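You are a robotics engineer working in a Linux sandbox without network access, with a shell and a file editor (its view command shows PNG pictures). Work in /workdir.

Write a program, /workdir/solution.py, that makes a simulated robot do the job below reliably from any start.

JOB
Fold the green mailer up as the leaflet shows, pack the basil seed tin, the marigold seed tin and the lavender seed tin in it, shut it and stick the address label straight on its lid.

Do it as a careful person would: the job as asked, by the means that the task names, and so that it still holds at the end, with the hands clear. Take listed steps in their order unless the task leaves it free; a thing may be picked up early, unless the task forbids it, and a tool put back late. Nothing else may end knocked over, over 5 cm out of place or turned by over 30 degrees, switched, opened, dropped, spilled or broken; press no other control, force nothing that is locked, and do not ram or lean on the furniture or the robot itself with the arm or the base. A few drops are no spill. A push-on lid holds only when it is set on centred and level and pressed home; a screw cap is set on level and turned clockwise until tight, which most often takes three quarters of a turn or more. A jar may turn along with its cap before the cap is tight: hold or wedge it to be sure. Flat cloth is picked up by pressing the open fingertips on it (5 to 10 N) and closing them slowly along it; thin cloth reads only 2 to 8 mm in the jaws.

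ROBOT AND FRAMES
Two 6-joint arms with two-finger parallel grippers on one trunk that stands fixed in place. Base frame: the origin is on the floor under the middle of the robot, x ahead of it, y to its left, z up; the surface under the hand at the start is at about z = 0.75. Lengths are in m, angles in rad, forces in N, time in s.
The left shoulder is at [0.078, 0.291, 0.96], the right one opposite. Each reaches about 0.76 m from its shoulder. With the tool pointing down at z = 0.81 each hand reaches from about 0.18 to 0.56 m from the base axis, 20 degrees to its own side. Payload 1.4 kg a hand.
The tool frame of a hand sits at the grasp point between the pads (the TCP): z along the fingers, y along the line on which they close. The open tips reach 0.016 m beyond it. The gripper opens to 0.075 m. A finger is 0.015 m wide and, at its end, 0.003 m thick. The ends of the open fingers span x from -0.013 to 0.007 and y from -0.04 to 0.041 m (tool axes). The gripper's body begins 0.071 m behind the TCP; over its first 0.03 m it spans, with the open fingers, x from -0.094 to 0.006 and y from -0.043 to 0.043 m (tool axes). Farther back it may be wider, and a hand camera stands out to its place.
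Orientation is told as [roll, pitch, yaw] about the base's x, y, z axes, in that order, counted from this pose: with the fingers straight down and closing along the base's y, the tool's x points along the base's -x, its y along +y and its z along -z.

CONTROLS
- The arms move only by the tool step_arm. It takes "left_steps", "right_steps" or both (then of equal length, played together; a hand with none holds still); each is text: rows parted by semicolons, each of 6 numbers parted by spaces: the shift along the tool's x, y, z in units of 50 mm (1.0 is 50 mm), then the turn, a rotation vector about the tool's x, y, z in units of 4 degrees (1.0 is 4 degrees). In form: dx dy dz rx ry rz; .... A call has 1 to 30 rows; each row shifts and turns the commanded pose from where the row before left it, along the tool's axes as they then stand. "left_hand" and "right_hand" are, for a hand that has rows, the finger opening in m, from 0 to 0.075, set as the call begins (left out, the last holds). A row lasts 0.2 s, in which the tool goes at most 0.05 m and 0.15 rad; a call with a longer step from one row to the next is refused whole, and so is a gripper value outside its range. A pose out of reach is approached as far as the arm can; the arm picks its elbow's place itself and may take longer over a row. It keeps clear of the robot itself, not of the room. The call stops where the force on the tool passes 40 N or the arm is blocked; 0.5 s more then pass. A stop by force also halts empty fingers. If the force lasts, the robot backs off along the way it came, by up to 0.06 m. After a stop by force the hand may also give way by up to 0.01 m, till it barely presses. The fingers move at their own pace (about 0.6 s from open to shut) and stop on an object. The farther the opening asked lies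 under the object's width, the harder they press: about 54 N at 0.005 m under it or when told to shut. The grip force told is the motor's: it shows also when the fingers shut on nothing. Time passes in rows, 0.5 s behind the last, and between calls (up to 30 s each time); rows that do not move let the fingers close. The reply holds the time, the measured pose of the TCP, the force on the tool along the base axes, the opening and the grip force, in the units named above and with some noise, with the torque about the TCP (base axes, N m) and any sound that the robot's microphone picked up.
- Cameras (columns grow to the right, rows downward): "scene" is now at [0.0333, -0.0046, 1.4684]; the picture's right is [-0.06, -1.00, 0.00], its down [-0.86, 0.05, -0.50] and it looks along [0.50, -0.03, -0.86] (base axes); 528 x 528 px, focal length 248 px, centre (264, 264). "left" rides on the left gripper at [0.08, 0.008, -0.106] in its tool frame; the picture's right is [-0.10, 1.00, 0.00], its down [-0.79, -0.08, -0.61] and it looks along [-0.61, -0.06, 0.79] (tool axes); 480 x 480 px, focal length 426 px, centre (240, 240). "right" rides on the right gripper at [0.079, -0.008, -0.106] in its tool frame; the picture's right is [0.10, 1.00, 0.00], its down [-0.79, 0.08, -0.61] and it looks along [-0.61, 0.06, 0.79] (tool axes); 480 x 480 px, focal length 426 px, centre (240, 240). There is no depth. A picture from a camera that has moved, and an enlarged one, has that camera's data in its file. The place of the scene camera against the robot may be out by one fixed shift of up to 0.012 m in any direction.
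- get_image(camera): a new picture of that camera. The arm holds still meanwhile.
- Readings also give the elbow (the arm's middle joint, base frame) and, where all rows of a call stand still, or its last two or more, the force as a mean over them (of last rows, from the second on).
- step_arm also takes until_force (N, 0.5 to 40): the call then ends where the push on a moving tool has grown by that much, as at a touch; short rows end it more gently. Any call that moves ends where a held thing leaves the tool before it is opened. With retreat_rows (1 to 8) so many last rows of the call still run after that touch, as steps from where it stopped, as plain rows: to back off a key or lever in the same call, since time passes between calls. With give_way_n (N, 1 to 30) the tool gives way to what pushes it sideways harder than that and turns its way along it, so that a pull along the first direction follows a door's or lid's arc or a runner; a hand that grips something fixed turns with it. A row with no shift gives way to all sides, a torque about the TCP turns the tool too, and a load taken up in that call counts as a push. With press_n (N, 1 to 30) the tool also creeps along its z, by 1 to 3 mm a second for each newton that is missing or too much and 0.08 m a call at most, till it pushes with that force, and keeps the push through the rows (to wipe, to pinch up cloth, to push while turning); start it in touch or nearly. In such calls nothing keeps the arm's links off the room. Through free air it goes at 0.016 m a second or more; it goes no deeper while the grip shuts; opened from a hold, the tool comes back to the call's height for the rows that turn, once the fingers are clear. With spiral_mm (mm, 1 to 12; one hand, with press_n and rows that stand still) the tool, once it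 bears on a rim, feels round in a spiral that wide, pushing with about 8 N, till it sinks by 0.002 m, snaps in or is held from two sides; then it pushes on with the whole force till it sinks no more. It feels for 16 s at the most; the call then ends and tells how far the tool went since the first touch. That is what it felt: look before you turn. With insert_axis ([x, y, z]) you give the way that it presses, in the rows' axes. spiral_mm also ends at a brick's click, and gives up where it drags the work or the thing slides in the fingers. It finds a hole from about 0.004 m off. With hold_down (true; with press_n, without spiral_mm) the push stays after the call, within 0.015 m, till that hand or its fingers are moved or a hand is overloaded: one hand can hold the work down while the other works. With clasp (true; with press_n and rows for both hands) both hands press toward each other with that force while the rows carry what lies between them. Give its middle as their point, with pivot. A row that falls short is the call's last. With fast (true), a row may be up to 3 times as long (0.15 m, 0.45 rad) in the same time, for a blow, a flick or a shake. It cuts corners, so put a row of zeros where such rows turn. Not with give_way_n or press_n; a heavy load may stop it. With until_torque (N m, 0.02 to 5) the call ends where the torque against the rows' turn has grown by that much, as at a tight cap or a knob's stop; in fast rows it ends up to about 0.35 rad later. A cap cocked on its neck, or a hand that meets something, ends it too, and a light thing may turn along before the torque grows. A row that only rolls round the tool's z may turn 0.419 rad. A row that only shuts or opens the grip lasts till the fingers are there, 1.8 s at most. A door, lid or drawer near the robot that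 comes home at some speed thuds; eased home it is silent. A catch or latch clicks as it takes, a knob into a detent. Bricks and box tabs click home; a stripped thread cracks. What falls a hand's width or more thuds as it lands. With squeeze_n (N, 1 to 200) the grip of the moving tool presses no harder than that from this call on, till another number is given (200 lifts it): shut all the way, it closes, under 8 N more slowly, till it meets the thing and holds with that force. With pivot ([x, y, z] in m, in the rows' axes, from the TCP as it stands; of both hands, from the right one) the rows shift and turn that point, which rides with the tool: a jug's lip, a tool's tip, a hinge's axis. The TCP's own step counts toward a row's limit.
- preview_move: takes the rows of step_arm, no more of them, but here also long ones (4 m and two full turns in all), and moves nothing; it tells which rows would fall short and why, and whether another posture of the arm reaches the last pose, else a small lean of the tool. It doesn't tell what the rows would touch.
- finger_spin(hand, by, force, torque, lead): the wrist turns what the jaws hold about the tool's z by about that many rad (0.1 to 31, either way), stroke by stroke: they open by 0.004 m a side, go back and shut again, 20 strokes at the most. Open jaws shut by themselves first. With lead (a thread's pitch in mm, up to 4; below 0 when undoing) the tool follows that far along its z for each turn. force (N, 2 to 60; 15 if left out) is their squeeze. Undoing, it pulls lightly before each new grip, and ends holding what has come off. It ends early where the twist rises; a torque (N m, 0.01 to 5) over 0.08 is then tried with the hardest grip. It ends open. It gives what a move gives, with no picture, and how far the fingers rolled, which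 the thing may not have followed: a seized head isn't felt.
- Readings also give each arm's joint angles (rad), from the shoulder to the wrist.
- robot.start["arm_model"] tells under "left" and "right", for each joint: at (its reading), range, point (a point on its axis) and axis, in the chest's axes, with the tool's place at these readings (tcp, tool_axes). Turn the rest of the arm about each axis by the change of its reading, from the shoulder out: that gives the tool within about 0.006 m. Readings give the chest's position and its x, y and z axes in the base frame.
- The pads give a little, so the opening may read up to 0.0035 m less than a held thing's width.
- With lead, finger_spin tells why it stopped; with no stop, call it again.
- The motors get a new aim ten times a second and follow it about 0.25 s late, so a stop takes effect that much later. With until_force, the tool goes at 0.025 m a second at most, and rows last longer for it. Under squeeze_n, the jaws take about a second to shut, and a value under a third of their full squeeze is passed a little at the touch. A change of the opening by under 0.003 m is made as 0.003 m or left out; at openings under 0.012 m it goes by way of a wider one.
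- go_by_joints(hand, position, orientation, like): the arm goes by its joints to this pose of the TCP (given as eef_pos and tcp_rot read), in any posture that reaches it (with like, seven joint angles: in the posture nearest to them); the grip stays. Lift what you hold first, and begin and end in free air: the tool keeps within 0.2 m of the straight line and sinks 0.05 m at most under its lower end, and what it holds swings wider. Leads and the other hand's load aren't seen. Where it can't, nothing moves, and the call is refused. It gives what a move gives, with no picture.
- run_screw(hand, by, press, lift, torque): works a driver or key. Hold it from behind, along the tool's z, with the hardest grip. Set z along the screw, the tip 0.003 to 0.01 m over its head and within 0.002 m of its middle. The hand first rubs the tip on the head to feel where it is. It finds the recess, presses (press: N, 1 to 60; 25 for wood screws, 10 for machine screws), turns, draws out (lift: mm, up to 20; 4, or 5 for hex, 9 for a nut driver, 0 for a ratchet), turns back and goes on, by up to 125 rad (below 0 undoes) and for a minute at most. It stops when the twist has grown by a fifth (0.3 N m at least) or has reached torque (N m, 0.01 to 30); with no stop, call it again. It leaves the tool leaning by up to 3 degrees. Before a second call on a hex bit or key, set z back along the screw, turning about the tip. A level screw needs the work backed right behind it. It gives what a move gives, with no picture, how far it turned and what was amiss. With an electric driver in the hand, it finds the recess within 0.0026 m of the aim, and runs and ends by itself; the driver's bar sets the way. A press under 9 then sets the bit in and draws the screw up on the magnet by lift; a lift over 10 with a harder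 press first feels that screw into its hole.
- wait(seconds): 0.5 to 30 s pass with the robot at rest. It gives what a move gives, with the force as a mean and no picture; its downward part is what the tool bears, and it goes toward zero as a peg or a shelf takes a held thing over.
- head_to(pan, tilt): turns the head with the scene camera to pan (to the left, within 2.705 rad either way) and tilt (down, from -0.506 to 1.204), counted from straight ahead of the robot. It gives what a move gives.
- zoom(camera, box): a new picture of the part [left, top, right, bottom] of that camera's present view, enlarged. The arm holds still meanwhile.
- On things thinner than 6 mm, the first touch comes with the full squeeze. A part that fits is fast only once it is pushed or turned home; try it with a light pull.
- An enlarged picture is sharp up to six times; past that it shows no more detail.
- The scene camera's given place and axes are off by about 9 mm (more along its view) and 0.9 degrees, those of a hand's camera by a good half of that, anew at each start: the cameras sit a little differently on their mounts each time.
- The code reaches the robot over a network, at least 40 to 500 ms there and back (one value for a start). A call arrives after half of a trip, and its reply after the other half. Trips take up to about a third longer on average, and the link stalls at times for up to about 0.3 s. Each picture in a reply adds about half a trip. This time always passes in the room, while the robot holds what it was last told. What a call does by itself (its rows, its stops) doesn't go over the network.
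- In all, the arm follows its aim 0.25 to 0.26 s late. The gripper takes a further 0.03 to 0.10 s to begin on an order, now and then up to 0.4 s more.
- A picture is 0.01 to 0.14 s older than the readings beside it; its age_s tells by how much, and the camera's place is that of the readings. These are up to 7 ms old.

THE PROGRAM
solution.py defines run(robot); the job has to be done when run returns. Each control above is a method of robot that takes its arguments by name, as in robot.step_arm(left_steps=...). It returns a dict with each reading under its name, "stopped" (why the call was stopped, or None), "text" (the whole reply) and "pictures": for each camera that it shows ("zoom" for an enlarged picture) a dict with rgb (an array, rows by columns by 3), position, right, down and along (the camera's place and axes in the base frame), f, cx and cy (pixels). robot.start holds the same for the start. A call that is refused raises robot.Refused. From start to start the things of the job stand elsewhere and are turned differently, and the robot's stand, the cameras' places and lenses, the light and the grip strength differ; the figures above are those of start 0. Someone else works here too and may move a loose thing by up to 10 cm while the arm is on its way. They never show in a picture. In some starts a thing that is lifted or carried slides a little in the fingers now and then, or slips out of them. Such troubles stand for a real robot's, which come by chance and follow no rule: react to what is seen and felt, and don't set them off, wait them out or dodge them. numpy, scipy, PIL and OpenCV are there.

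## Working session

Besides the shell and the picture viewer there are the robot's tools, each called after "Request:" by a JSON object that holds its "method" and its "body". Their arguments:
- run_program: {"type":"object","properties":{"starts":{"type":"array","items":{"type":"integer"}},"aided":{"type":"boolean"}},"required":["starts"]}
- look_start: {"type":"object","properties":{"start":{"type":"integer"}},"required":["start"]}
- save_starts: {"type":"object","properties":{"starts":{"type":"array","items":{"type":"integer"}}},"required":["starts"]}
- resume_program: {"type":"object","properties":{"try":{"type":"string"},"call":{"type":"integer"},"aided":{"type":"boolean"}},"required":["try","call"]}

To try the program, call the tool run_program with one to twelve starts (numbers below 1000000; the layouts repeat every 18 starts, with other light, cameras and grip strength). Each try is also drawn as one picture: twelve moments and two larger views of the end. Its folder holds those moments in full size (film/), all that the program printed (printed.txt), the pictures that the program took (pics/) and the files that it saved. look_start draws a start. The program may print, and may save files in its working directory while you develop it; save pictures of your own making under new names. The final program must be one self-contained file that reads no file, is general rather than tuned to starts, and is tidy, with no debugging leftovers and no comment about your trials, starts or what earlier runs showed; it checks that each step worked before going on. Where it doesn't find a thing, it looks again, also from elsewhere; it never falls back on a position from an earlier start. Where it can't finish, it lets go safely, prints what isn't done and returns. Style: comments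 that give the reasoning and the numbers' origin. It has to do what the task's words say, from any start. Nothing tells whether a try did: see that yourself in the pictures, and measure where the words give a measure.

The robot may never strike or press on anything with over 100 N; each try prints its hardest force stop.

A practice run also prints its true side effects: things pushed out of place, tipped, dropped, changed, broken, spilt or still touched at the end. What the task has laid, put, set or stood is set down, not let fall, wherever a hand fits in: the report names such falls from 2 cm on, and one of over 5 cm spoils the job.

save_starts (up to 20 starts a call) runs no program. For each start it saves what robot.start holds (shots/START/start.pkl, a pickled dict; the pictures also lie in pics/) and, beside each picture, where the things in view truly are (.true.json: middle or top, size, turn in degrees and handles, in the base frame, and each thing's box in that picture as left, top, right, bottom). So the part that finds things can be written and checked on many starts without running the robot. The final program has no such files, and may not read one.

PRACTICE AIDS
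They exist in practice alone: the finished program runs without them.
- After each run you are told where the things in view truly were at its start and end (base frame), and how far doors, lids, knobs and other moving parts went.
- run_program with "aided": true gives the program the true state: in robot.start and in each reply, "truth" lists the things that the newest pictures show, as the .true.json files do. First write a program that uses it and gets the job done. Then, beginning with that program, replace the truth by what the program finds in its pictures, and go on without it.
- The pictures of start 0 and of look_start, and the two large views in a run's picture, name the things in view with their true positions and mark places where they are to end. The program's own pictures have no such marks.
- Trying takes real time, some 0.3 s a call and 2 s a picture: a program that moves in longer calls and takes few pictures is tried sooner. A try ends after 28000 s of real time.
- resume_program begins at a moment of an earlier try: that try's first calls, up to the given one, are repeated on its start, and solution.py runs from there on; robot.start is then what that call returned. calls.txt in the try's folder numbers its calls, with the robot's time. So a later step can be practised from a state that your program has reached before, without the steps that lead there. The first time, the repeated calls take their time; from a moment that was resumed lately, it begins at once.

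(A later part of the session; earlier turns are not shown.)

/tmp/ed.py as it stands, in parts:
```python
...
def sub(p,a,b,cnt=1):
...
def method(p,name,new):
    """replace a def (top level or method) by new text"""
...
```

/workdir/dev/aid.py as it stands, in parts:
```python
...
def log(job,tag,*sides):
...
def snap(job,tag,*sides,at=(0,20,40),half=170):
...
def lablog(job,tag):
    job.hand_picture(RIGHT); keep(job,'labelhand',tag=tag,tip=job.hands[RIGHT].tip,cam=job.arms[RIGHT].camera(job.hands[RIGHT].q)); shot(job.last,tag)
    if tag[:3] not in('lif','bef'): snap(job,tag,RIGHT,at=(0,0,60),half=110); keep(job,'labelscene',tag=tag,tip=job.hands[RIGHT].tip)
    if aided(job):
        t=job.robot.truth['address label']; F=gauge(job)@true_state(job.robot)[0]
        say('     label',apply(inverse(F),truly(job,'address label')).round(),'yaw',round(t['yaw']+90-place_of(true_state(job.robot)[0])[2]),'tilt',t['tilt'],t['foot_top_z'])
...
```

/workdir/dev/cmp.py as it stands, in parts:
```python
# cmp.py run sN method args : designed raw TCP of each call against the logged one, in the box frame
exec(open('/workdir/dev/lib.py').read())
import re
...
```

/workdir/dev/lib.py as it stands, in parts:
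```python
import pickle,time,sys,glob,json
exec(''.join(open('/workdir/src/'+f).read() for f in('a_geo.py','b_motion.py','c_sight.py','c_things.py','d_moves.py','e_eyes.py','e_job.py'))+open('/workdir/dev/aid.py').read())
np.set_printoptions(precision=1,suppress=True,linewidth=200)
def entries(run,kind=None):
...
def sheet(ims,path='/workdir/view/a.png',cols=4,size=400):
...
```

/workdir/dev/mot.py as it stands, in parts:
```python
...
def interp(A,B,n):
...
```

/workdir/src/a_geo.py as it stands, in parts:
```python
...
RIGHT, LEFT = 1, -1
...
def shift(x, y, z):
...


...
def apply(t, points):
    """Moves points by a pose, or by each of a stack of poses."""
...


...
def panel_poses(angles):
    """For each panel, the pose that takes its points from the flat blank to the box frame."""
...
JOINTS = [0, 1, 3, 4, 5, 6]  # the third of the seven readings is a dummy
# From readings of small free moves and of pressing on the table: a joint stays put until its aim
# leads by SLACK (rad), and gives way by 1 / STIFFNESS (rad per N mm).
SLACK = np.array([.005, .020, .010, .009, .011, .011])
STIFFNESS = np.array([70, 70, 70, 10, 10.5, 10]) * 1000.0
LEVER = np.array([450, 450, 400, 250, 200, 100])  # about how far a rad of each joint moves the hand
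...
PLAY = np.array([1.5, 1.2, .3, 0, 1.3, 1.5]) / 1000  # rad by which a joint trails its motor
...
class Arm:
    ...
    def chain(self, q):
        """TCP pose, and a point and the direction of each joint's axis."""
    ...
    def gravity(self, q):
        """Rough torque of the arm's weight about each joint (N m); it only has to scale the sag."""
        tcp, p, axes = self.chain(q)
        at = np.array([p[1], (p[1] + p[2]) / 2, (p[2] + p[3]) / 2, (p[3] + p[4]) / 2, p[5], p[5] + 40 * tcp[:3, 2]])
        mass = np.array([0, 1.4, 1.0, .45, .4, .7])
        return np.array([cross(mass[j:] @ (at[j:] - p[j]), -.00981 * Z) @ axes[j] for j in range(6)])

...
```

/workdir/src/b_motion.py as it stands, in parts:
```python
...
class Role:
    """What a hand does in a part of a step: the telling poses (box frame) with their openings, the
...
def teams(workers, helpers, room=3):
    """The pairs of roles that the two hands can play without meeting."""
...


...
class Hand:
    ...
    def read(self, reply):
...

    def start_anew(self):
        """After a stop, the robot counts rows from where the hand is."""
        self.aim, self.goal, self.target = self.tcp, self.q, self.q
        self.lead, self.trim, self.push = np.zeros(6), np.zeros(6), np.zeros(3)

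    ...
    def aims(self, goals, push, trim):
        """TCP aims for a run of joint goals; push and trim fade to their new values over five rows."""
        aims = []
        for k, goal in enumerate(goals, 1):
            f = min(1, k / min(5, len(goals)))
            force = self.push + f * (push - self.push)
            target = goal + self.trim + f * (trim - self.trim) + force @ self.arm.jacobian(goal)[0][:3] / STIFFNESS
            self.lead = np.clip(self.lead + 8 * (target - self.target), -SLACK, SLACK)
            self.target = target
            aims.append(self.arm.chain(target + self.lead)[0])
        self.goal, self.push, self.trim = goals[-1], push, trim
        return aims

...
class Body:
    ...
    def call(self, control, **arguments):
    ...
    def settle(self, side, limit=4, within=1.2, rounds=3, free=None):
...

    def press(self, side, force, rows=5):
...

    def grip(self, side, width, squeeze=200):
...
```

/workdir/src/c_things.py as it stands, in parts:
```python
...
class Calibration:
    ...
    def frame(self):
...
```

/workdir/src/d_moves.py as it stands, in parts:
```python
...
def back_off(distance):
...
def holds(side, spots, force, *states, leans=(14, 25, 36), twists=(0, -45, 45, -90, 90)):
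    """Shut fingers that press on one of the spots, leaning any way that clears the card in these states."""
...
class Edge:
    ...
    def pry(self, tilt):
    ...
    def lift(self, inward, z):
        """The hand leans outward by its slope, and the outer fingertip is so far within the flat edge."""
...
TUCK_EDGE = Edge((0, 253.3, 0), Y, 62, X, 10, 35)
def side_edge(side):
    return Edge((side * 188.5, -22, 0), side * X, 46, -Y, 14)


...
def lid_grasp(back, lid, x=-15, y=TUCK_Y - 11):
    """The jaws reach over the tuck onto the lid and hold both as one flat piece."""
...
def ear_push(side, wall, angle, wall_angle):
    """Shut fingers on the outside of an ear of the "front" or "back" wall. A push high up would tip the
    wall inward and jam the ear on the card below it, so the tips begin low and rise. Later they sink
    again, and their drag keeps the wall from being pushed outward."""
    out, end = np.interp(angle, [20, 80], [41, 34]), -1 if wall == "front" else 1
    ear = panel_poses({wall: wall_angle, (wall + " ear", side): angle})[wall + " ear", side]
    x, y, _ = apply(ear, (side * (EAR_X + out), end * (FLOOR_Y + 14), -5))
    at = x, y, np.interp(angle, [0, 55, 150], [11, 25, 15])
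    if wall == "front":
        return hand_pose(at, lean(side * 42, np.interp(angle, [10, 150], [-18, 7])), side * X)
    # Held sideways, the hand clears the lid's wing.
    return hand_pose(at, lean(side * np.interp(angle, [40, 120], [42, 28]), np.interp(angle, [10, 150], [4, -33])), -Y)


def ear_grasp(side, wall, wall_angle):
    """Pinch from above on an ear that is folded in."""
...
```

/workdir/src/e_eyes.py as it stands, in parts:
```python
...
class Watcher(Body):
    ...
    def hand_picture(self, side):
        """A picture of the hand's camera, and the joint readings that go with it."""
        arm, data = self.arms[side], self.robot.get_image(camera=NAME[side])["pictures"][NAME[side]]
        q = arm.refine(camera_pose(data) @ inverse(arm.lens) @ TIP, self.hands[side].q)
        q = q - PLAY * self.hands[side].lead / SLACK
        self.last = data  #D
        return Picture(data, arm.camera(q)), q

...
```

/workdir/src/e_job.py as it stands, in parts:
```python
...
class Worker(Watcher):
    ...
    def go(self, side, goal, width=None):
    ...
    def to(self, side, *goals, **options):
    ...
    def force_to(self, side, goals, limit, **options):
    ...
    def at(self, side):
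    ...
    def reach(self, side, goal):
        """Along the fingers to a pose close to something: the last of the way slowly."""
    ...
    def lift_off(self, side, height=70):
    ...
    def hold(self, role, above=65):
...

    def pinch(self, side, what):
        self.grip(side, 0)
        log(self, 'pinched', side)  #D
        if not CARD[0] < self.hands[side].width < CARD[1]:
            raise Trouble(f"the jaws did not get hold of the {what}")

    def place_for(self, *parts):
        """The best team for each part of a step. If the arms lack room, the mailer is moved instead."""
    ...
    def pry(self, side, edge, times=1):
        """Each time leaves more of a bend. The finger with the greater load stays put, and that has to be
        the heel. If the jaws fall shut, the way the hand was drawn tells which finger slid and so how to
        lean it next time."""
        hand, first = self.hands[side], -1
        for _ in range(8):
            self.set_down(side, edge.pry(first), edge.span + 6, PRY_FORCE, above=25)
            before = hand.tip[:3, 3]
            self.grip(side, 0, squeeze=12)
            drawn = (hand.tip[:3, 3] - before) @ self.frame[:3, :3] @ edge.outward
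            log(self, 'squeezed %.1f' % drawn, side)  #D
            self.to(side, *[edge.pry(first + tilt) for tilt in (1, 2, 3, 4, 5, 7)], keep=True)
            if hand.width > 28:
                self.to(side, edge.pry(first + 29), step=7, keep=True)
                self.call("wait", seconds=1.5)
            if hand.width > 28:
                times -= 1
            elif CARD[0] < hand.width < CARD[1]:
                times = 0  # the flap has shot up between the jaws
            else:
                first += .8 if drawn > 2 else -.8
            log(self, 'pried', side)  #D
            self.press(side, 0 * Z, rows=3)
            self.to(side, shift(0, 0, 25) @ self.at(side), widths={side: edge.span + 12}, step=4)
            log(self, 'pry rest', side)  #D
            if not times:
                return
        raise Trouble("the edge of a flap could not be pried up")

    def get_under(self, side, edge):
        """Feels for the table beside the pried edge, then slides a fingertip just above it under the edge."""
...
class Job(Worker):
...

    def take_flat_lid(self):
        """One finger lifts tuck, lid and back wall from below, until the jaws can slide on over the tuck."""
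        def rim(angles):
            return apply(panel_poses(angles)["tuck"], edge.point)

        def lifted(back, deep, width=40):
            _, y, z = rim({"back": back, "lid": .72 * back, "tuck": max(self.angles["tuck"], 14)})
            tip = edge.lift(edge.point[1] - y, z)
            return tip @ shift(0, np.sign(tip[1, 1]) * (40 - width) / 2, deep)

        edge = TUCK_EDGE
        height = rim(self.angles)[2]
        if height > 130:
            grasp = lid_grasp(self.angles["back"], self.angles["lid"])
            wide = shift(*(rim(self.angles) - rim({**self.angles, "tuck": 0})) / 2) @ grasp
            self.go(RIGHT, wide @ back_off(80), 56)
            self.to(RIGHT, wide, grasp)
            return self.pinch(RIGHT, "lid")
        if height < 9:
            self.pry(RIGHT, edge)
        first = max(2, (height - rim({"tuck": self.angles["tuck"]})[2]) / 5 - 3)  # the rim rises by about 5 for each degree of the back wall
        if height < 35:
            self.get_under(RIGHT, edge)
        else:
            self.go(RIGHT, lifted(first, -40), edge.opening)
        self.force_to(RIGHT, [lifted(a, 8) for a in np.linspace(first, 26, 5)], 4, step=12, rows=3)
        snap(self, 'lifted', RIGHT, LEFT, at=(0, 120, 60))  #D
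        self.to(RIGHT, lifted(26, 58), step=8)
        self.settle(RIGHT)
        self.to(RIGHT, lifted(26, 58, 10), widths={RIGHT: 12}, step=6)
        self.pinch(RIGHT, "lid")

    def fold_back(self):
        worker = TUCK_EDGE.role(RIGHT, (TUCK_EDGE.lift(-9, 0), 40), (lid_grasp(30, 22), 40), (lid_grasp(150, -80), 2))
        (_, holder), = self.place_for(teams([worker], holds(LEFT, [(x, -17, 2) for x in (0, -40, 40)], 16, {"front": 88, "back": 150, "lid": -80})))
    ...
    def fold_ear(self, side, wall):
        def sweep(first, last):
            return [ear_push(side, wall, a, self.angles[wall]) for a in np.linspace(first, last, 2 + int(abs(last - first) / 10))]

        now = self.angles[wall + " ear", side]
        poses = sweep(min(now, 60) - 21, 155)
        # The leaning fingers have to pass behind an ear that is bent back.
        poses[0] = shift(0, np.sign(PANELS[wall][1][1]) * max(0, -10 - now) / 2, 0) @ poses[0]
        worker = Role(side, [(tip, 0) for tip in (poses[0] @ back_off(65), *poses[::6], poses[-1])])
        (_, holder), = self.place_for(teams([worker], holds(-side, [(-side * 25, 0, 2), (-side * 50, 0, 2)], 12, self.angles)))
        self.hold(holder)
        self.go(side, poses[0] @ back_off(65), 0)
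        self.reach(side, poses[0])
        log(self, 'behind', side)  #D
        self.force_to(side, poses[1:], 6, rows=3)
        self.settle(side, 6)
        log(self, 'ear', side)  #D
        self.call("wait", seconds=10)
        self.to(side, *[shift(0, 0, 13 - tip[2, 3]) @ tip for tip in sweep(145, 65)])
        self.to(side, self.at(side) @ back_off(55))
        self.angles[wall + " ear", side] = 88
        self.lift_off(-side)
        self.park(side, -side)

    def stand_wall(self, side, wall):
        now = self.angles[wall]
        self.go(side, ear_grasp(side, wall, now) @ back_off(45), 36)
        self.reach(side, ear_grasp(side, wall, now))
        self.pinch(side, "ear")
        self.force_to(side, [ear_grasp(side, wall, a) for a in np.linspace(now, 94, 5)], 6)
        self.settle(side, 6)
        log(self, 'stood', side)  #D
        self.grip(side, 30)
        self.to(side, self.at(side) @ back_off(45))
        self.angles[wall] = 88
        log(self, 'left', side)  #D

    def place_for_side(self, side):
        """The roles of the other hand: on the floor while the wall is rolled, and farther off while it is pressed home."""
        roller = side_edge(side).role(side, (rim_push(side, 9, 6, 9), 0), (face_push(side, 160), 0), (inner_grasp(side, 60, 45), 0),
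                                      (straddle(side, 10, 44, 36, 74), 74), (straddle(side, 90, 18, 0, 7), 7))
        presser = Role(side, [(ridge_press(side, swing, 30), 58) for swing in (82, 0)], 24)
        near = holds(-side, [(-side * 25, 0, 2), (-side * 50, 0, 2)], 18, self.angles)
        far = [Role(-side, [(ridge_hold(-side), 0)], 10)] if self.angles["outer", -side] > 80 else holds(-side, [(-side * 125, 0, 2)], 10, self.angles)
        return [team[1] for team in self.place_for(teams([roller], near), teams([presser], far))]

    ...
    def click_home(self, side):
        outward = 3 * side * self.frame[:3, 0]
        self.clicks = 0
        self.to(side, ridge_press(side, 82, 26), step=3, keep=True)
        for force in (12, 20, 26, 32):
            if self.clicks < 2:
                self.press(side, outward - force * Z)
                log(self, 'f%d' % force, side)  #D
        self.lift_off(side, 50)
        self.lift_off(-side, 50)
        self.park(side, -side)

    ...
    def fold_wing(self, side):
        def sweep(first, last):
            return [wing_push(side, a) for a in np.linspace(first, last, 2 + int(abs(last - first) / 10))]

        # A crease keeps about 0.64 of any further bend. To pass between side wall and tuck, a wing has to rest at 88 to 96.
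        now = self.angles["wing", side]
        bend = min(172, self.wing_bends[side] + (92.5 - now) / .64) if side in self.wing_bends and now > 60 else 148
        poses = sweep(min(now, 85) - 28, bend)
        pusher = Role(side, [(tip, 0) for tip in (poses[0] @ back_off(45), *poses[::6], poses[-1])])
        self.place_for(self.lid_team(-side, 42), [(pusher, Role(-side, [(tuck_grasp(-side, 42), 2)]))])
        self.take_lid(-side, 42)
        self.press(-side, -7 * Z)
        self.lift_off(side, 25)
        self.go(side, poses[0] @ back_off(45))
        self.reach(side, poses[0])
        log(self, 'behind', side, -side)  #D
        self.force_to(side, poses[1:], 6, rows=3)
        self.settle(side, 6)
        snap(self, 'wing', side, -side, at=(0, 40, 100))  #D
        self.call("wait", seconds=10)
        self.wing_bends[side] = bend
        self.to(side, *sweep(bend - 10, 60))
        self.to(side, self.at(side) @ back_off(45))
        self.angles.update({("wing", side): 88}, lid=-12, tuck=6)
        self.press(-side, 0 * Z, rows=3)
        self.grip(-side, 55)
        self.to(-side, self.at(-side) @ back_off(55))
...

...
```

```bash
cd /workdir && cat src/c_sight.py; cat dev/mock.py dev/rep.sh dev/seg.sh
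```

```text
# ---------------------------------------------------------------- seeing the mailer

HIDDEN_X = 195  # up to here the robot's shoulder plate hides the table from the scene camera


def blobs(mask):
    """The connected parts of a mask, the largest first."""
    count, labels, stats, _ = cv2.connectedComponentsWithStats(mask.astype(np.uint8))
    return [labels == k for k in 1 + np.argsort(-stats[1:, cv2.CC_STAT_AREA])[:12]]


def disc(radius):
    return cv2.getStructuringElement(cv2.MORPH_ELLIPSE, (2 * int(round(radius)) + 1,) * 2)


def tidy(mask, bridge, speck):
    """Closes gaps and then drops specks, each up to the given radius in pixels."""
    return cv2.morphologyEx(cv2.morphologyEx(mask.astype(np.uint8), cv2.MORPH_CLOSE, disc(bridge)), cv2.MORPH_OPEN, disc(speck)) > 0


def sample(image, pixels):
    return map_coordinates(image, [pixels[..., 1], pixels[..., 0]], order=1, mode="nearest")


class Picture:
    """place is the camera's pose in the base frame, with z along its view."""

    def __init__(self, data, place):
        self.place, self.f, self.centre = place, data["f"], np.array([data["cx"], data["cy"]]) - .5
        self.rgb = cv2.GaussianBlur(np.asarray(data["rgb"], np.float32), (0, 0), .7)
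        red, self.level, blue = np.moveaxis(self.rgb, -1, 0)
        self.excess = self.level - (red + blue) / 2
        # The card reads about 0.35 on this scale in light and in shade, table and robot 0 or less.
        self.green = (self.level - np.maximum(red, blue)) / (self.level + 15) > .1

    def project(self, points, place=None):
        seen = apply(inverse(self.place if place is None else place), points)
        return self.centre + self.f * seen[..., :2] / np.maximum(seen[..., 2:], 1)

    def cast(self, pixels, z):
        """The points at height z that are seen at these pixels."""
        pixels = np.asarray(pixels, float)
        rays = np.concatenate([(pixels - self.centre) / self.f, np.ones_like(pixels[..., :1])], -1) @ self.place[:3, :3].T
        return self.place[:3, 3] + rays * (z - self.place[2, 3]) / rays[..., 2:]

    def scale(self, point):
        """Pixels per mm at a point."""
        return self.f / apply(inverse(self.place), point)[2]

    def shows(self, pixels):
        return ((pixels > 3) & (pixels < len(self.rgb) - 4)).all(-1)

    def top_view(self, xs, ys, z):
        """Colours on a level grid; rows go with xs and columns with ys."""
        pixels = self.project(np.stack(np.broadcast_arrays(xs[:, None], ys, z), -1)).astype(np.float32)
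        return cv2.remap(self.rgb, pixels, None, cv2.INTER_LINEAR)

    def taken_over(self, mask, f, centre):
        """A mask of another picture from the same place, in this one's pixels."""
        warp = np.c_[self.f / f * np.eye(2), self.centre - self.f / f * centre]
        return cv2.warpAffine(mask.astype(np.float32), warp, self.green.shape[::-1]) > .1

    def mailer(self):
        """The largest green patch; the card's tan cut edges are bridged."""
        found = blobs(tidy(self.green, 2, 1))
        if not found:
            raise Trouble("the mailer is not in view")
        return found[0]

    def silhouette(self, frame, angles):
        poses, mask = panel_poses(angles), np.zeros(self.green.shape, np.uint8)
        for name, (_, _, _, outline) in PANELS.items():
            cv2.fillConvexPoly(mask, np.int32(self.project(apply(frame @ poses[name], outline)) * 8), 1, shift=3)
        return mask > 0


def blank_map():
    """The number of the panel at each mm of the flat blank, whose origin is at (300, 300)."""
    ys, xs = np.mgrid[-300:300, -300:300]
    numbers = np.full(xs.shape, -1)
    for number, (_, _, _, outline) in enumerate(PANELS.values()):
        inside = [(b[0] - a[0]) * (ys - a[1]) >= (b[1] - a[1]) * (xs - a[0]) for a, b in zip(outline, np.roll(outline, -1, 0))]
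        numbers[np.all(inside, 0)] = number
    return numbers


BLANK = blank_map()


def panel_at(points):
    index = np.clip(np.rint(np.nan_to_num(points[..., :2])) + 300, 0, 599).astype(int)
    return BLANK[index[..., 1], index[..., 0]]


def edge_samples():
    """Points 6 apart round each panel: the panel's number, the point, the edge's direction, and whether it is cut."""
    rows = []
    for number, (_, _, _, outline) in enumerate(PANELS.values()):
        for a, b in zip(outline, np.roll(outline, -1, 0)):
            count = int(np.linalg.norm(b - a) / 6)
            rows += [(number, a + (b - a) * (k + .5) / count, unit(b - a)) for k in range(count)]
    numbers, points, directions = map(np.array, zip(*rows))
    beyond, names = panel_at(points + 1.2 * np.cross(directions, Z)), list(PANELS)
    hinged = [b >= 0 and (PANELS[names[a]][0] == names[b] or PANELS[names[b]][0] == names[a]) for a, b in zip(numbers, beyond)]
    return numbers, points, directions, ~np.array(hinged)


EDGE_PANEL, EDGE_POINT, EDGE_DIRECTION, EDGE_CUT = edge_samples()


def stacked_poses(angles):
    return np.array(list(panel_poses(angles).values()))


def carried(poses, points):
    """Each point moved by its own pose."""
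    return np.einsum("nij,nj->ni", poses[:, :3, :3], points) + poses[:, :3, 3]


class Edges:
    """The edges of the mailer that a camera should see, and what its picture has near them.
    camera is that camera's pose in the box frame."""

    def __init__(self, picture, camera, angles, radius):
        poses, eye = stacked_poses(angles), camera[:3, 3]
        undo = np.linalg.inv(poses)
        eyes = apply(undo, eye[None])

        def first_card(points):
            """How far along the ray to each point (1 is at the point) it first meets the card."""
            rays = apply(undo, points) - eyes
            way = (MID - eyes[..., 2]) / np.where(np.abs(rays[..., 2]) < 1e-9, 1e-9, rays[..., 2])
            return np.where(panel_at(eyes + way[..., None] * rays) == np.arange(len(poses))[:, None], way, np.inf).min(0)

        # The green ends at the rim of the face that is turned to the camera.
        facing = np.sign(eyes[:, 0, 2] - MID)[EDGE_PANEL, None]
        flat = EDGE_POINT + facing * Z
        points = carried(poses[EDGE_PANEL], flat)
        rays, ways = points - eye, carried(poses[EDGE_PANEL], flat + EDGE_DIRECTION) - points
        depth = np.linalg.norm(rays, axis=1)
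        outward = np.cross(rays, ways) * facing
        outward /= np.linalg.norm(outward, axis=1)[:, None]
        at, within, close, beyond = (first_card(points + way * outward) for way in (0, -3, 2, 4.5))
        outer = np.isinf(close) & np.isinf(beyond)
        near = (at > 1 - 3 / depth) & np.isfinite(within) & (outer | EDGE_CUT)
        # Where the tan cut shows before other card, the green begins again at the far rim. Of a panel seen edge-on, that is all.
        far = (at > 1 - 3 / depth) & np.isfinite(beyond) & EDGE_CUT & ((np.cross(poses[EDGE_PANEL, :3, 2], ways) * rays).sum(1) > .6 * depth)
        self.panel, self.flat = np.r_[EDGE_PANEL[near], EDGE_PANEL[far]], np.vstack([flat[near], (flat - 2 * facing * Z)[far]])
        self.outer, points = np.r_[outer[near], outer[far]], carried(poses[self.panel], self.flat)
        self.pixels = picture.project(points, camera)
        normals = picture.project(points + np.vstack([outward[near], -outward[far]]), camera) - self.pixels
        self.normals = normals / np.linalg.norm(normals, axis=1)[:, None]

        # Beyond an outer edge there is no more green. Across an inner one, it is broken by the cut or changes its shade.
        offsets = np.arange(-radius - 1.5, radius + 1.6, .5)
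        lines = self.pixels[:, None] + offsets[:, None] * self.normals[:, None]
        excess, level = sample(picture.excess, lines), sample(picture.level, lines)
        ending = (excess[:, :-4] - excess[:, 4:]) / (excess.max(1, keepdims=True).clip(0) + 6)
        shading = np.abs(level[:, :-4] - level[:, 4:]) / (level.max(1, keepdims=True) + 10) * (np.arange(len(lines)) < near.sum())[:, None]
        clear = 1 - sample(picture.green.view(np.uint8), lines[:, 4:] + 5 * self.normals[:, None])
        response = np.where(self.outer[:, None], ending * clear, np.maximum(ending, 1.5 * shading))
        response *= (excess[:, :-4] > .05 * level[:, :-4] + 1) * picture.shows(self.pixels)[:, None]
        offsets = offsets[2:-2]
        best = 1 + (response * np.exp(-.8 * (offsets / radius) ** 2))[:, 1:-1].argmax(1)
        before, self.strength, after = (response[np.arange(len(best)), best + k] for k in (-1, 0, 1))
        self.offsets = offsets[best] + .5 * np.clip(.5 * (before - after) / np.minimum(before - 2 * self.strength + after, -1e-6), -1, 1)
        self.picture, self.found = picture, self.strength > np.where(self.outer, .25, .15)

    def misses(self, camera, angles, which):
        """How far (pixels) the edges of a mailer in this state lie from those that were found."""
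        pixels = self.picture.project(carried(stacked_poses(angles)[self.panel[which]], self.flat[which]), camera)
        return ((pixels - self.pixels[which]) * self.normals[which]).sum(1) - self.offsets[which]


def fit_camera(picture, frame, reach):
    """The camera's pose in the box frame from the outline of the flat blank, which is sought within reach
    pixels, and the covariance of that pose (as a nudge in the box frame). None if the outline does not fit."""
    camera = inverse(frame) @ picture.place
    for radius in [r for r in (45, 45, 30, 20, 12, 8, 5, 3, 3) if r <= reach]:
        edges = Edges(picture, camera, {}, radius)
        which = edges.outer & edges.found
        if which.sum() < 25:
            return None
        fit = least_squares(lambda x: np.r_[edges.misses(nudge(x) @ camera, {}, which), x * (.1 if radius > 10 else .01)],
                            np.zeros(6), loss="cauchy", f_scale=max(.4, radius / 5))
        camera = nudge(fit.x) @ camera
    if (np.abs(fit.fun[:-6]) < 1).sum() < max(25, .7 * which.sum()):
        return None
    # Neighbouring points err alike, so each counts as a whole pixel off.
    return camera, np.linalg.inv(fit.jac.T @ fit.jac)


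def find_mailer(picture, angles, yaws):
    """A rough frame for the mailer from its green patch alone."""
    patch = picture.mailer()

    def middle(mask):
        return picture.cast(np.argwhere(mask).mean(0)[::-1], TABLE_Z)[:2]

    target, options = middle(patch), []
    for yaw in yaws:
        at = target
        for _ in range(2):
            at = at + target - middle(picture.silhouette(box_frame(*at, yaw), angles))
        options.append(((picture.silhouette(box_frame(*at, yaw), angles) ^ patch).sum(), *at, yaw))
    return box_frame(*min(options)[1:])


def refine_mailer(picture, frame, angles, radii, expected={}, ignored=()):
    """The frame, and those angles that have an expected value, fitted to the edges found within ever
    smaller radii (pixels). The edges of the ignored panels are left out."""
    def state(x):
        return inverse(box_frame(*x[:3])) @ picture.place, {**angles, **dict(zip(expected, x[3:]))}

    def misfit(x):
        # An expectation counts like a few points of an edge.
        return np.r_[edges.misses(*state(x), which) * np.where(edges.outer, 1, .7)[which], (x[3:] - [*expected.values()]) * .3]

    x = np.r_[place_of(frame), [angles[name] for name in expected]]
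    for radius in radii:
        edges = Edges(picture, *state(x), radius)
        which = edges.found & np.array([name not in ignored for name in PANELS])[edges.panel]
        misses, step = misfit(x), np.zeros(len(x))
        slopes = np.array([misfit(x + probe) - misses for probe in np.eye(len(x)) / 10]).T * 10
        for _ in range(8):  # least squares in which the points that lie far off count ever less
            weighted = slopes.T / (1 + ((misses + slopes @ step) / max(.6, radius / 5)) ** 2)
            step = -np.linalg.solve(weighted @ slopes + .02 * np.eye(len(x)), weighted @ misses)
        x = x + step
    return box_frame(*x[:3]), state(x)[1]


def blind_spots(picture, frame):
    """In a picture of the flat blank, all other green (the leaflet's drawings), and what the robot hides."""
    blank = cv2.dilate(picture.silhouette(frame, {}).astype(np.uint8), disc(4)) > 0
    spots = cv2.dilate((picture.green & ~blank).astype(np.uint8), disc(1.5))
    rows, columns = np.indices(spots.shape)
    return (spots > 0) | (picture.cast(np.dstack([columns, rows]), TABLE_Z)[..., 0] < HIDDEN_X + 5)


def open_hinges(angles):
    """The creases that can still turn, each before those that it carries, with the angles they may have."""
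    hinges = {"back": (0, 100), "lid": (-min(angles["back"], 70), 92), "tuck": (-10, 125), "front": (0, 105)}
    for side in (RIGHT, LEFT):
        hinges["wing", side] = -10, 115
        if not rolled(angles, side):
            hinges.update({("front ear", side): (-60, 115), ("back ear", side): (-60, 115), ("outer", side): (0, 84), ("inner", side): (0, 150)})
    if rolled(angles, RIGHT) and rolled(angles, LEFT):
        del hinges["front"], hinges["back"]
    return hinges


class Tracker:
    """Fits the mailer's frame and angles to a picture. A state is a pair of these. Where the picture
    is blind, green or the lack of it tells nothing."""
    LID = ["back", "lid", "tuck", ("wing", RIGHT), ("wing", LEFT), ("back ear", RIGHT), ("back ear", LEFT)]

    def __init__(self, picture, blind):
        self.picture, self.patch, self.blind = picture, picture.mailer(), blind | (picture.level < 28)  # deep shade has no colour
        self.scale = picture.scale(picture.cast(picture.centre, TABLE_Z))
        # Tins and label make holes in the green of a finished tray.
        outline = cv2.findContours(self.patch.astype(np.uint8), cv2.RETR_EXTERNAL, cv2.CHAIN_APPROX_SIMPLE)[0]
        self.filled = cv2.fillPoly(np.zeros(self.patch.shape, np.uint8), outline, 1) > 0

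    def unexplained(self, frame, angles):
        return (self.picture.silhouette(frame, angles) ^ (self.patch if "front" in open_hinges(angles) else self.filled)) & ~self.blind

    def fault(self, frame, angles):
        """The area (square mm) of the greatest part of the picture that the state gets wrong."""
        return sum(blob.sum() for blob in blobs(tidy(self.unexplained(frame, angles), 0, 2.5 * self.scale))[:1]) / self.scale ** 2

    def misfit(self, frame, angles, guess):
        """Area that the state gets wrong (square cm), less a reward for each edge that is where it says.
        Where the picture does not tell, the guess stands."""
        edges = Edges(self.picture, inverse(frame) @ self.picture.place, angles, 1.5 * self.scale)
        return (self.unexplained(frame, angles).sum() / self.scale ** 2 / 100 - (np.minimum(edges.strength, .4) - .14).sum()
                + sum(min(abs(angles[name] - guess[name]), 30) for name in guess) / 12)

    def best(self, frame, angles, changes, guess):
        return min(({**angles, **change} for change in [{}, *changes]), key=lambda option: self.misfit(frame, option, guess))

    def placed(self, frame, angles):
        """The frame from afar. The lid may lean other than guessed, and would pull it astray."""
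        ignored = self.LID if angles["front"] > 30 and angles["lid"] < 70 else ()
        return refine_mailer(self.picture, frame, angles, np.array([18, 10, 5]) * self.scale, ignored=ignored)[0]

    def near(self, frame, angles, guess, *reaches):
        """Turns one crease after the other to its best angle within reach, and then fits them all together."""
        for reach in reaches:
            for name, (low, high) in open_hinges(angles).items():
                values = angles[name] + np.arange(-reach, reach + 1, 4 if reach < 30 else 6)
                angles = self.best(frame, angles, [{name: a} for a in values if low <= a <= high], guess)
            hinges = open_hinges(angles)
            frame, angles = refine_mailer(self.picture, frame, angles, np.array([4, 2.5]) * self.scale, {name: guess[name] for name in hinges})
            angles.update({name: np.clip(angles[name], *hinges[name]) for name in hinges})
        return frame, angles

    def anywhere(self, frame, guess):
        """Tries all the shapes of the lid with its wall, and of each side."""
        backs = [guess["back"]] if rolled(guess, RIGHT) else range(0, 100, 8)
        angles = self.best(frame, guess, [{"back": back, "lid": lid} for back in backs for lid in range(-64, 92, 6) if back + lid >= 0], guess)
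        for side in (RIGHT, LEFT) if angles["back"] > 50 else ():
            shapes = [(90, 90, 90)] + [(outer, max(0, roll - 90) / 2, min(roll, 45 + roll / 2)) for outer in range(0, 81, 10) for roll in range(0, 181, 12)]
            angles = self.best(frame, angles, [dict(zip([(name, side) for name in ("outer", "top", "inner")], shape)) for shape in shapes], guess)
        return self.near(frame, angles, guess, 16, 180)

    def track(self, frame, guesses):
        """The state that is seen; frame is where the mailer should be, and the guesses are its likely shapes."""
        def least(options):
            return min(options, key=lambda option: self.misfit(*option))

        options, yaws = [], place_of(frame)[2] + np.arange(-45, 46, 5)
        for guess in guesses:
            frames = frame, self.placed(frame, guess), self.placed(find_mailer(self.picture, guess, yaws), guess)
            leaning = [{"lid": guess["lid"] + a} for a in range(-24, 25, 6)]
            options.append(least((placed, self.best(placed, guess, leaning, guess), guess) for placed in frames))
        best = least((*self.near(*option, 24), option[2]) for option in options)
        best = *self.near(*best, 180), best[2]
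        if self.fault(*best[:2]) > 400:
            frames = [self.placed(frame, best[2]), self.placed(find_mailer(self.picture, best[1], yaws), best[2])]
            best = least([best] + [(*self.anywhere(placed, best[2]), best[2]) for placed in frames])
        return self.near(refine_mailer(self.picture, *best[:2], [8 * self.scale])[0], *best[1:], 8)
# smoke test of the whole job with ideal arms: python3 dev/mock.py <layouts>
exec(open('/workdir/dev/off.py').read())
import traceback
for f in 'aided log snap tinlog lablog keep shot'.split(): globals()[f]=lambda *a,**k:None
def begin(j,what):
    j.report(); j.doing=what
MAX_TRIES=1
find_tins=lambda p,foot,*a:dict.fromkeys(TIN_PLACES,foot)
REST={'back':dict(),}
class Mock(Job):
    def __init__(s,k):
        s.k=k; st=start_of('075_start%d'%(27,35,36,40)[k%4])
        class R: start=st; Refused=KeyError
        Job.__init__(s,R); H=s.hands; world(s,k); s.hands=H
        for sd,h in H.items(): h.arm=s.arms[sd]; h.q=PARKED.copy(); h.tcp=h.arm.chain(h.q)[0]; h.start_anew()
        s.table=block((s.edge+500,0,TABLE_Z-50),(1000,3000,100)); s.doing=None; s.worst=[]; s.rows=0; s.out=''; s.t0=time.time(); s.total=0
        s.tray=shift(*LAY[k]['tray'],750)
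    def report(s):
        if s.doing:
            w=min(s.worst) if s.worst else (99,''); s.total+=s.rows*.2
            t=''.join(w[:2] for w in s.doing.split() if w not in('fold','the','in','up','over','on'))
            s.out+=' %s%s'%(t,'[%.0f %s]'%w if w[0]<8 else '')
        s.worst=[]; s.rows=0
    def call(s,control,**a):
        for sd,h in s.hands.items():
            h.q=h.goal.copy(); h.tcp=h.arm.chain(h.q)[0]
            w=a.get(NAME[sd]+'_hand')
            if w is not None:
                sq=a.get('squeeze_n',200)
                h.width=h.width-5 if sq==12 else 41 if sq==25 else max(w*1000,1.5)
        s.clicks+=1; s.rows+=a.get('seconds',.5)*5
        return dict(stopped=None,text='')
    def play(s,goals,*a,**k):
        n=max(map(len,goals.values())); s.rows+=n
        for i in sorted({*range(0,n,3),n-1}):
            B={sd:arm_balls(h.arm,goals[sd][min(i,len(goals[sd])-1)] if sd in goals else h.goal,min(h.width,k.get('widths',a[0] if a else {}).get(sd,99))) for sd,h in s.hands.items()}
            for sd in goals:
                m=np.vstack(B[sd][:2]); c=NAME[sd][0]
                for nm,b in [('robot',ROBOT)]+[(nm,[b]) for nm,b in s.things.items()]:
                    if not(nm=='tray' and 'pack' in s.doing or nm=='feeder' and 'label' in s.doing): s.worst.append((Obstacles(b).distance(m[:,:3],m[:,3]),c+'-'+nm))
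                s.worst+=[(apart(m,np.vstack(B[-sd]))+7,'arms'),(apart(B[sd][0],B[sd][2]),c+'-self')]
        for sd,run in goals.items():
            d=np.abs(np.diff([s.hands[sd].goal]+run,axis=0)).max()
            if d>.3: s.worst.append((-d*100,'jump'))
        Job.play(s,goals,*a,**k)
    def look(s):
        a=s.angles
        for sd in(1,-1): a['wing',sd]+=4*(a['wing',sd]==88)
        if a['front']>60 and not a['front ear',1]: a['front ear',1]=a['front ear',-1]=-10
        if a['back']>60 and not a['back ear',1]: a['back ear',1]=a['back ear',-1]=-15
    def hand_picture(s,side): return None,None
    def seek(s,*a): return None
    def glance(s): pass
    def overview(s): pass
    def find_tin(s,name): return s.tray[:3,3]+dict(basil=(40,40,24),marigold=(-40,40,24),lavender=(40,-40,24))[name]
    def drag(s,fr,*t): s.out+=' D%s'%place_of(fr[-1]).round().astype(int); Job.drag(s,fr,*t)
    def carry(s,fr,*t): s.out+=' C%s'%place_of(fr[-1]).round().astype(int); Job.carry(s,fr,*t)
    def withdraw(s): traceback.print_exc(limit=-4,file=sys.stdout); raise Trouble('stop')
if __name__=='__main__':
  for k in map(int,sys.argv[1:]):
    j=Mock(k)
    try: j.work()
    except Trouble as e: j.out+=' GAVE UP %s'%e
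    j.report(); print(k,'%.0fs cpu %.0fs'%(j.total,time.time()-j.t0),re.sub(r'\[ ','[',re.sub(' +',' ',j.out)),flush=True)
#!/bin/bash
# short report of a run: rep.sh 078
cd /workdir; for d in runs/$1_*; do echo "## $d"; grep -h '^=====\|^look\|TROUBLE\|^OFF\|^WRONG\|^gauge\|SAYS\|GAVE' $d/log.txt | python3 -c "
import sys,re
last={};o=''
for l in sys.stdin:
    l=l.rstrip()
    if l.startswith('====='):
        t=''.join(w[:3] for w in l[6:].split() if w not in('fold','the','in','up','over','on'))
        if t!=last.get('t'): o+='\n'+t+':'
        else: o+=' *'
        last['t']=t
    elif l.startswith('look'):
        a=dict(re.findall(r'(\w+)=(-?\d+)',l)); b=re.search(r'box \[ *(-?\d+) +(-?\d+)\] (-?\d+)',l)
        o+=' '+' '.join(k+'='+v for k,v in a.items() if abs(int(v)-int(last.get(k,0)))>2); last.update({k:v for k,v in a.items() if abs(int(v)-int(last.get(k,0)))>2})
        if b and (max(abs(int(b[1])),abs(int(b[2])))>4 or abs(int(b[3]))>2): o+=' [%s %s %s]'%b.groups()
    else: o+=' <'+re.sub(r' R p=.*','',l).strip().replace('approached as far as the arm can','')[:150]+'>'
print(re.sub(' +',' ',o).strip().replace('\n',' | '))
"; tail -n 3 $d/printed.txt 2>/dev/null | grep -i 'error\|Traceback'; done
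#!/bin/bash
# seg.sh run 'step words' [nth]: the log of one step
awk -v pat="$2" -v n="${3:-0}" '/^=====/{on=($0~pat); if(on)k++; if(n&&k!=n)on=0} on' /workdir/runs/$1/log.txt | grep -v 'SAVED\|^glance 0' | sed 's/array//g; s/np.float64//g; s/  */ /g; s/\[ /[/g; s/ tilt 0$//; s/ | box \[-\?[012] -\?[012]\] -\?[01]$//; s/rot=[01] //g; s/ (the readings are.*//' | cut -c1-${W:-170}
```

```bash
cd /workdir && cp -r src src_ctx7 && cat > /tmp/e1.py <<'EOF'
exec(open('/workdir/dev/ed.py').read())
# 1 load dependent slack
sub('a_geo.py','''# From readings of small free moves and of pressing on the table: a joint stays put until its aim
# leads by SLACK (rad), and gives way by 1 / STIFFNESS (rad per N mm).
SLACK = np.array([.005, .020, .010, .009, .011, .011])
''','''# From readings of small free moves and of pressing on the table: a joint stays put until its aim leads by
# its slack (rad, and more for each N m that it bears), and it gives way by 1 / STIFFNESS (rad per N mm).
SLACK, SLACK_BY_LOAD = np.array([[6, 3.8, 3, 10, 10.7, 12.5], [2, 2, 2, 6.5, 14, 14]]) / 1000
''')
sub('a_geo.py','it only has to scale the sag."""','it only has to scale the sag and the slack."""')
sub('b_motion.py','''        self.lead, self.trim, self.push = np.zeros(6), np.zeros(6), np.zeros(3)''','''        self.lead, self.trim, self.push = np.zeros(6), np.zeros(6), np.zeros(3)  # lead is the share of the slack, -1 to 1''')
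sub('b_motion.py','''            self.lead = np.clip(self.lead + 8 * (target - self.target), -SLACK, SLACK)
            self.target = target
            aims.append(self.arm.chain(target + self.lead)[0])''','''            slack = SLACK + SLACK_BY_LOAD * np.abs(self.arm.gravity(goal))
            self.lead, self.target = np.clip(self.lead + 8 * (target - self.target) / slack, -1, 1), target
            aims.append(self.arm.chain(target + self.lead * slack)[0])''')
sub('e_eyes.py','q = q - PLAY * self.hands[side].lead / SLACK','q = q - PLAY * self.hands[side].lead')
# 2 ears
sub('d_moves.py','np.interp(angle, [20, 80], [41, 34])','np.interp(angle, [20, 80], [38, 34])')
sub('e_job.py','''        self.reach(side, poses[0])
        log(self, 'behind', side)  #D
        self.force_to(side, poses[1:], 6, rows=3)''','''        self.reach(side, poses[0])
        # The joints turn back here, which upsets the height; that is set right before the tips touch.
        self.to(side, poses[1], step=4, keep=True)
        self.settle(side)
        log(self, 'behind', side)  #D
        self.force_to(side, poses[2:], 6, rows=3)''')
method('e_job.py','take_flat_lid','''
    def take_flat_lid(self):
        """One finger lifts tuck, lid and back wall from below, until the jaws can slide on over the tuck."""
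        def rim(angles):
            return apply(panel_poses(angles)["tuck"], edge.point)

        def lifted(more, deep, width=40):
            # The lid's crease yields 0.72 as much as the wall's.
            _, y, z = rim({"back": back + more, "lid": lid + .72 * more, "tuck": max(self.angles["tuck"], 14)})
            tip = edge.lift(edge.point[1] - y, z)
            return tip @ shift(0, np.sign(tip[1, 1]) * (40 - width) / 2, deep)

        edge, back, lid = TUCK_EDGE, self.angles["back"], self.angles["lid"]
        height, most = rim(self.angles)[2], (45 - back - lid) / 1.72
        if most < 2:
            grasp = lid_grasp(back, lid)
            wide = shift(*(rim(self.angles) - rim({**self.angles, "tuck": 0})) / 2) @ grasp
            self.go(RIGHT, wide @ back_off(80), 56)
            self.to(RIGHT, wide, grasp)
            return self.pinch(RIGHT, "lid")
        if height < 9:
            self.pry(RIGHT, edge)
        first = 2 if height < 35 else -3
        if height < 35:
            self.get_under(RIGHT, edge)
        else:
            self.go(RIGHT, lifted(first, -40), edge.opening)
        self.force_to(RIGHT, [lifted(more, 8) for more in np.linspace(first, most, 5)], 4, step=12, rows=3)
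        snap(self, 'lifted', RIGHT, LEFT, at=(0, 120, 60))  #D
        self.to(RIGHT, lifted(most, 58), step=8)
        self.settle(RIGHT)
        self.to(RIGHT, lifted(most, 58, 10), widths={RIGHT: 12}, step=6)
        self.pinch(RIGHT, "lid")
''')
method('e_job.py','stand_wall','''
    def stand_wall(self, side, wall, seconds=.5):
        now = self.angles[wall]
        self.go(side, ear_grasp(side, wall, now) @ back_off(45), 36)
        self.reach(side, ear_grasp(side, wall, now))
        self.pinch(side, "ear")
        self.force_to(side, [ear_grasp(side, wall, a) for a in np.linspace(now, 94, 5)], 6)
        self.settle(side, 6)
        self.call("wait", seconds=seconds)
        log(self, 'stood', side)  #D
        self.grip(side, 30)
        self.to(side, self.at(side) @ back_off(45))
        self.angles[wall] = 88
        log(self, 'left', side)  #D

    def raise_wall(self, side, wall):
        """Once an ear is folded in, its wall can't be bent past upright; one that has sunk is stood up by that ear."""
        worker = Role(side, [(ear_grasp(side, wall, a) @ back_off(way), 36) for a in (self.angles[wall], 94) for way in (0, 45)])
        (_, holder), = self.place_for(teams([worker], self.floor_holds(-side, 12)))
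        self.hold(holder)
        self.stand_wall(side, wall, 10)
        self.lift_off(-side)
''')
sub('e_job.py','holds(-side, [(-side * 25, 0, 2), (-side * 50, 0, 2)], 12, self.angles)','self.floor_holds(-side, 12)')
sub('e_job.py','''        near = holds(-side, [(-side * 25, 0, 2), (-side * 50, 0, 2)], 18, self.angles)
''','')
sub('e_job.py','teams([roller], near)','teams([roller], self.floor_holds(-side, 18))')
sub('e_job.py','''    def pinch(self, side, what):''','''    def floor_holds(self, side, force):
        return holds(side, [(side * 25, 0, 2), (side * 50, 0, 2)], force, self.angles)

    def pinch(self, side, what):''')
# 3 pry
sub('d_moves.py','side * X, 46, -Y, 14)','side * X, 58, -Y, 14)')
sub('e_job.py','''the heel. If the jaws fall shut, the way the hand was drawn tells which finger slid and so how to
        lean it next time."""
        hand, first = self.hands[side], -1
''','''the heel. If the jaws fall shut, how far the heel slid tells how to lean the hand next time."""
        hand, first = self.hands[side], -1.8
''')
sub('e_job.py','''            drawn = (hand.tip[:3, 3] - before) @ self.frame[:3, :3] @ edge.outward
            log(self, 'squeezed %.1f' % drawn, side)  #D''','''            slid = (hand.tip[:3, 3] - before) @ self.frame[:3, :3] @ edge.outward + (edge.span + 6 - hand.width) / 2
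            log(self, 'squeezed %.1f slid %.1f' % (first, slid), side)  #D''')
sub('e_job.py','first += .8 if drawn > 2 else -.8','first += .8 if slid > 10 else -.8')
sub('e_job.py','(1, 2, 3, 4, 5, 7)], keep=True)','(1, 2, 3, 4, 5, 6, 8)], keep=True)')
sub('e_job.py','edge.pry(first + 29)','edge.pry(first + 30)')
# 6 wings
sub('e_job.py','and now > 60 else 148','and now > 60 else 158')
# 7 click
sub('e_job.py','''        for force in (12, 20, 26, 32):
            if self.clicks < 2:
                self.press(side, outward - force * Z)
                log(self, 'f%d' % force, side)  #D
''','''        with suppress(Trouble):  # the jolt of a click may stop the call; the next look tells whether the wall holds
            for force in (12, 20, 26, 32):
                if self.clicks < 2:
                    self.press(side, outward - force * Z)
                    log(self, 'f%d' % force, side)  #D
''')
EOF
python3 /tmp/e1.py && dev/seg.sh 082_start27 'shut' 1 | head -40; dev/seg.sh 082_start27 'tuck' 1; dev/seg.sh 082_start27 'label'
```

```text
===== shut the lid
way 1.00 (40, 1, 20)
place [341. -95. -7.] 0.00 [382. -12. 30.] 1.00
pinched R p=[-38 -54 28] lag=[3 -1 -2] F=[-1 0 0] w=1.5 |
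slid R p=[-34 -53 27] lag=[-1 -1 -1] F=[1 -1 3] w=1.5 |
 [m4 #5]
seen [383. -14. 30.] front=89 back=89 lid=-47 tuck=88 Rfe=90 Rbe=90 Ro=90 Rt=90 Ri=90 Rw=94 Lfe=90 Lbe=90 Lo=90 Lt=90 Li=90 Lw=90
look | front=89 back=89 lid=-45 tuck=83 Rfe=90 Rbe=90 Ro=90 Rt=95 Ri=85 Rw=96 Lfe=90 Lbe=90 Lo=90 Lt=96 Li=84 Lw=88
===== fold in the tuck
place [312. -97. -7.] 1.00
pinched R p=[9 55 174] lag=[1 -1 -1] F=[0 0 2] w=1.1 | lid=-2 tuck=1 Lt=94 Li=86
 [m3 #4]
lid R p=[9 55 174] lag=[1 -1 -1] F=[0 0 2] w=1.1 L p=[-74 -32 47] lag=[0 2 3] F=[0 1 17] w=0.0 |
 [m3 #5]
tuck R p=[10 140 72] lag=[1 0 -1] F=[-1 1 1] w=1.1 L p=[-74 -32 47] lag=[0 2 3] F=[0 1 16] w=0.0 | back=89 lid=-82 tuck=143 Lt=96 Li=85
 [m3 #6]
seen [312. -97. -7.] front=89 back=89 lid=-45 tuck=85 Rfe=90 Rbe=90 Ro=90 Rt=90 Ri=90 Rw=94 Lfe=90 Lbe=90 Lo=90 Lt=90 Li=90 Lw=91
look | front=90 back=89 lid=-45 tuck=83 Rfe=90 Rbe=90 Ro=90 Rt=95 Ri=85 Rw=96 Lfe=90 Lbe=90 Lo=90 Lt=96 Li=84 Lw=88
===== stick on the label
way 1.00 (40, 1, 20)
place [376. -11. 31.] 0.95
way 1.00 (40, 1, 20)
 [m5 #3]
 label [357. -210. 75.] yaw -30 tilt 0 [0.824, 0.826]
label pinched R p=[338 -237 86] lag=[-2 -4 -9] rot=3 F=[0 -3 6] w=0.2 |
 [m5 #4]
 label [332. -248. 163.] yaw -31 tilt 47 [0.879, 0.947]
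 [m5 #5]
 [m5 #6]
above R p=[17 -5 157] lag=[3 0 3] F=[1 0 0] w=0.2 |
 label [22. 20. 130.] yaw -1 tilt 48 [0.845, 0.915]
 [m5 #7]
 [m5 #8]
close R p=[21 -6 124] lag=[-2 0 0] F=[0 0 -1] w=0.2 |
 label [24. 19. 97.] yaw -1 tilt 47 [0.813, 0.882]
 [m5 #9]
 [m5 #10]
laid R p=[20 -29 66] lag=[0 -1 -2] F=[0 1 2] w=0.2 | lid=88 tuck=92
 label [24. 7. 63.] yaw -1 tilt 1 [0.802, 0.825]
 [m5 #11]
 [m5 #12]
drawn R p=[33 -96 101] lag=[1 -3 -2] F=[1 2 -1] w=14.3 | lid=91 tuck=89
 label [23. 2. 52.] yaw 0 tilt 1 [0.798, 0.806]
 [m6 #1]
seen [374. -11. 30.] front=89 back=89 lid=76 tuck=105 Rfe=90 Rbe=90 Ro=90 Rt=90 Ri=90 Rw=68 Lfe=90 Lbe=90 Lo=90 Lt=90 Li=90 Lw=95
look | front=89 back=91 lid=91 tuck=89 Rfe=90 Rbe=90 Ro=90 Rt=96 Ri=84 Rw=96 Lfe=90 Lbe=90 Lo=90 Lt=95 Li=84 Lw=88
OFF [2. -0. -0.] lid 91(-15)
```

```bash
cd /workdir && cat > dev/t4.py <<'EOF'
exec(open('/workdir/dev/lib.py').read())
ims=[]
for e in entries('082_start27'):
    if e['kind'] in('labelhand','labelscene'):
        im=e['data']['rgb'].copy(); cv2.putText(im,e['kind'][5:]+' '+e['tag'],(3,20),0,.7,(255,255,0),2); ims.append(im)
print(len(ims)); sheet(ims[:12],size=330)
EOF
python3 dev/t4.py
```

```text
10
```

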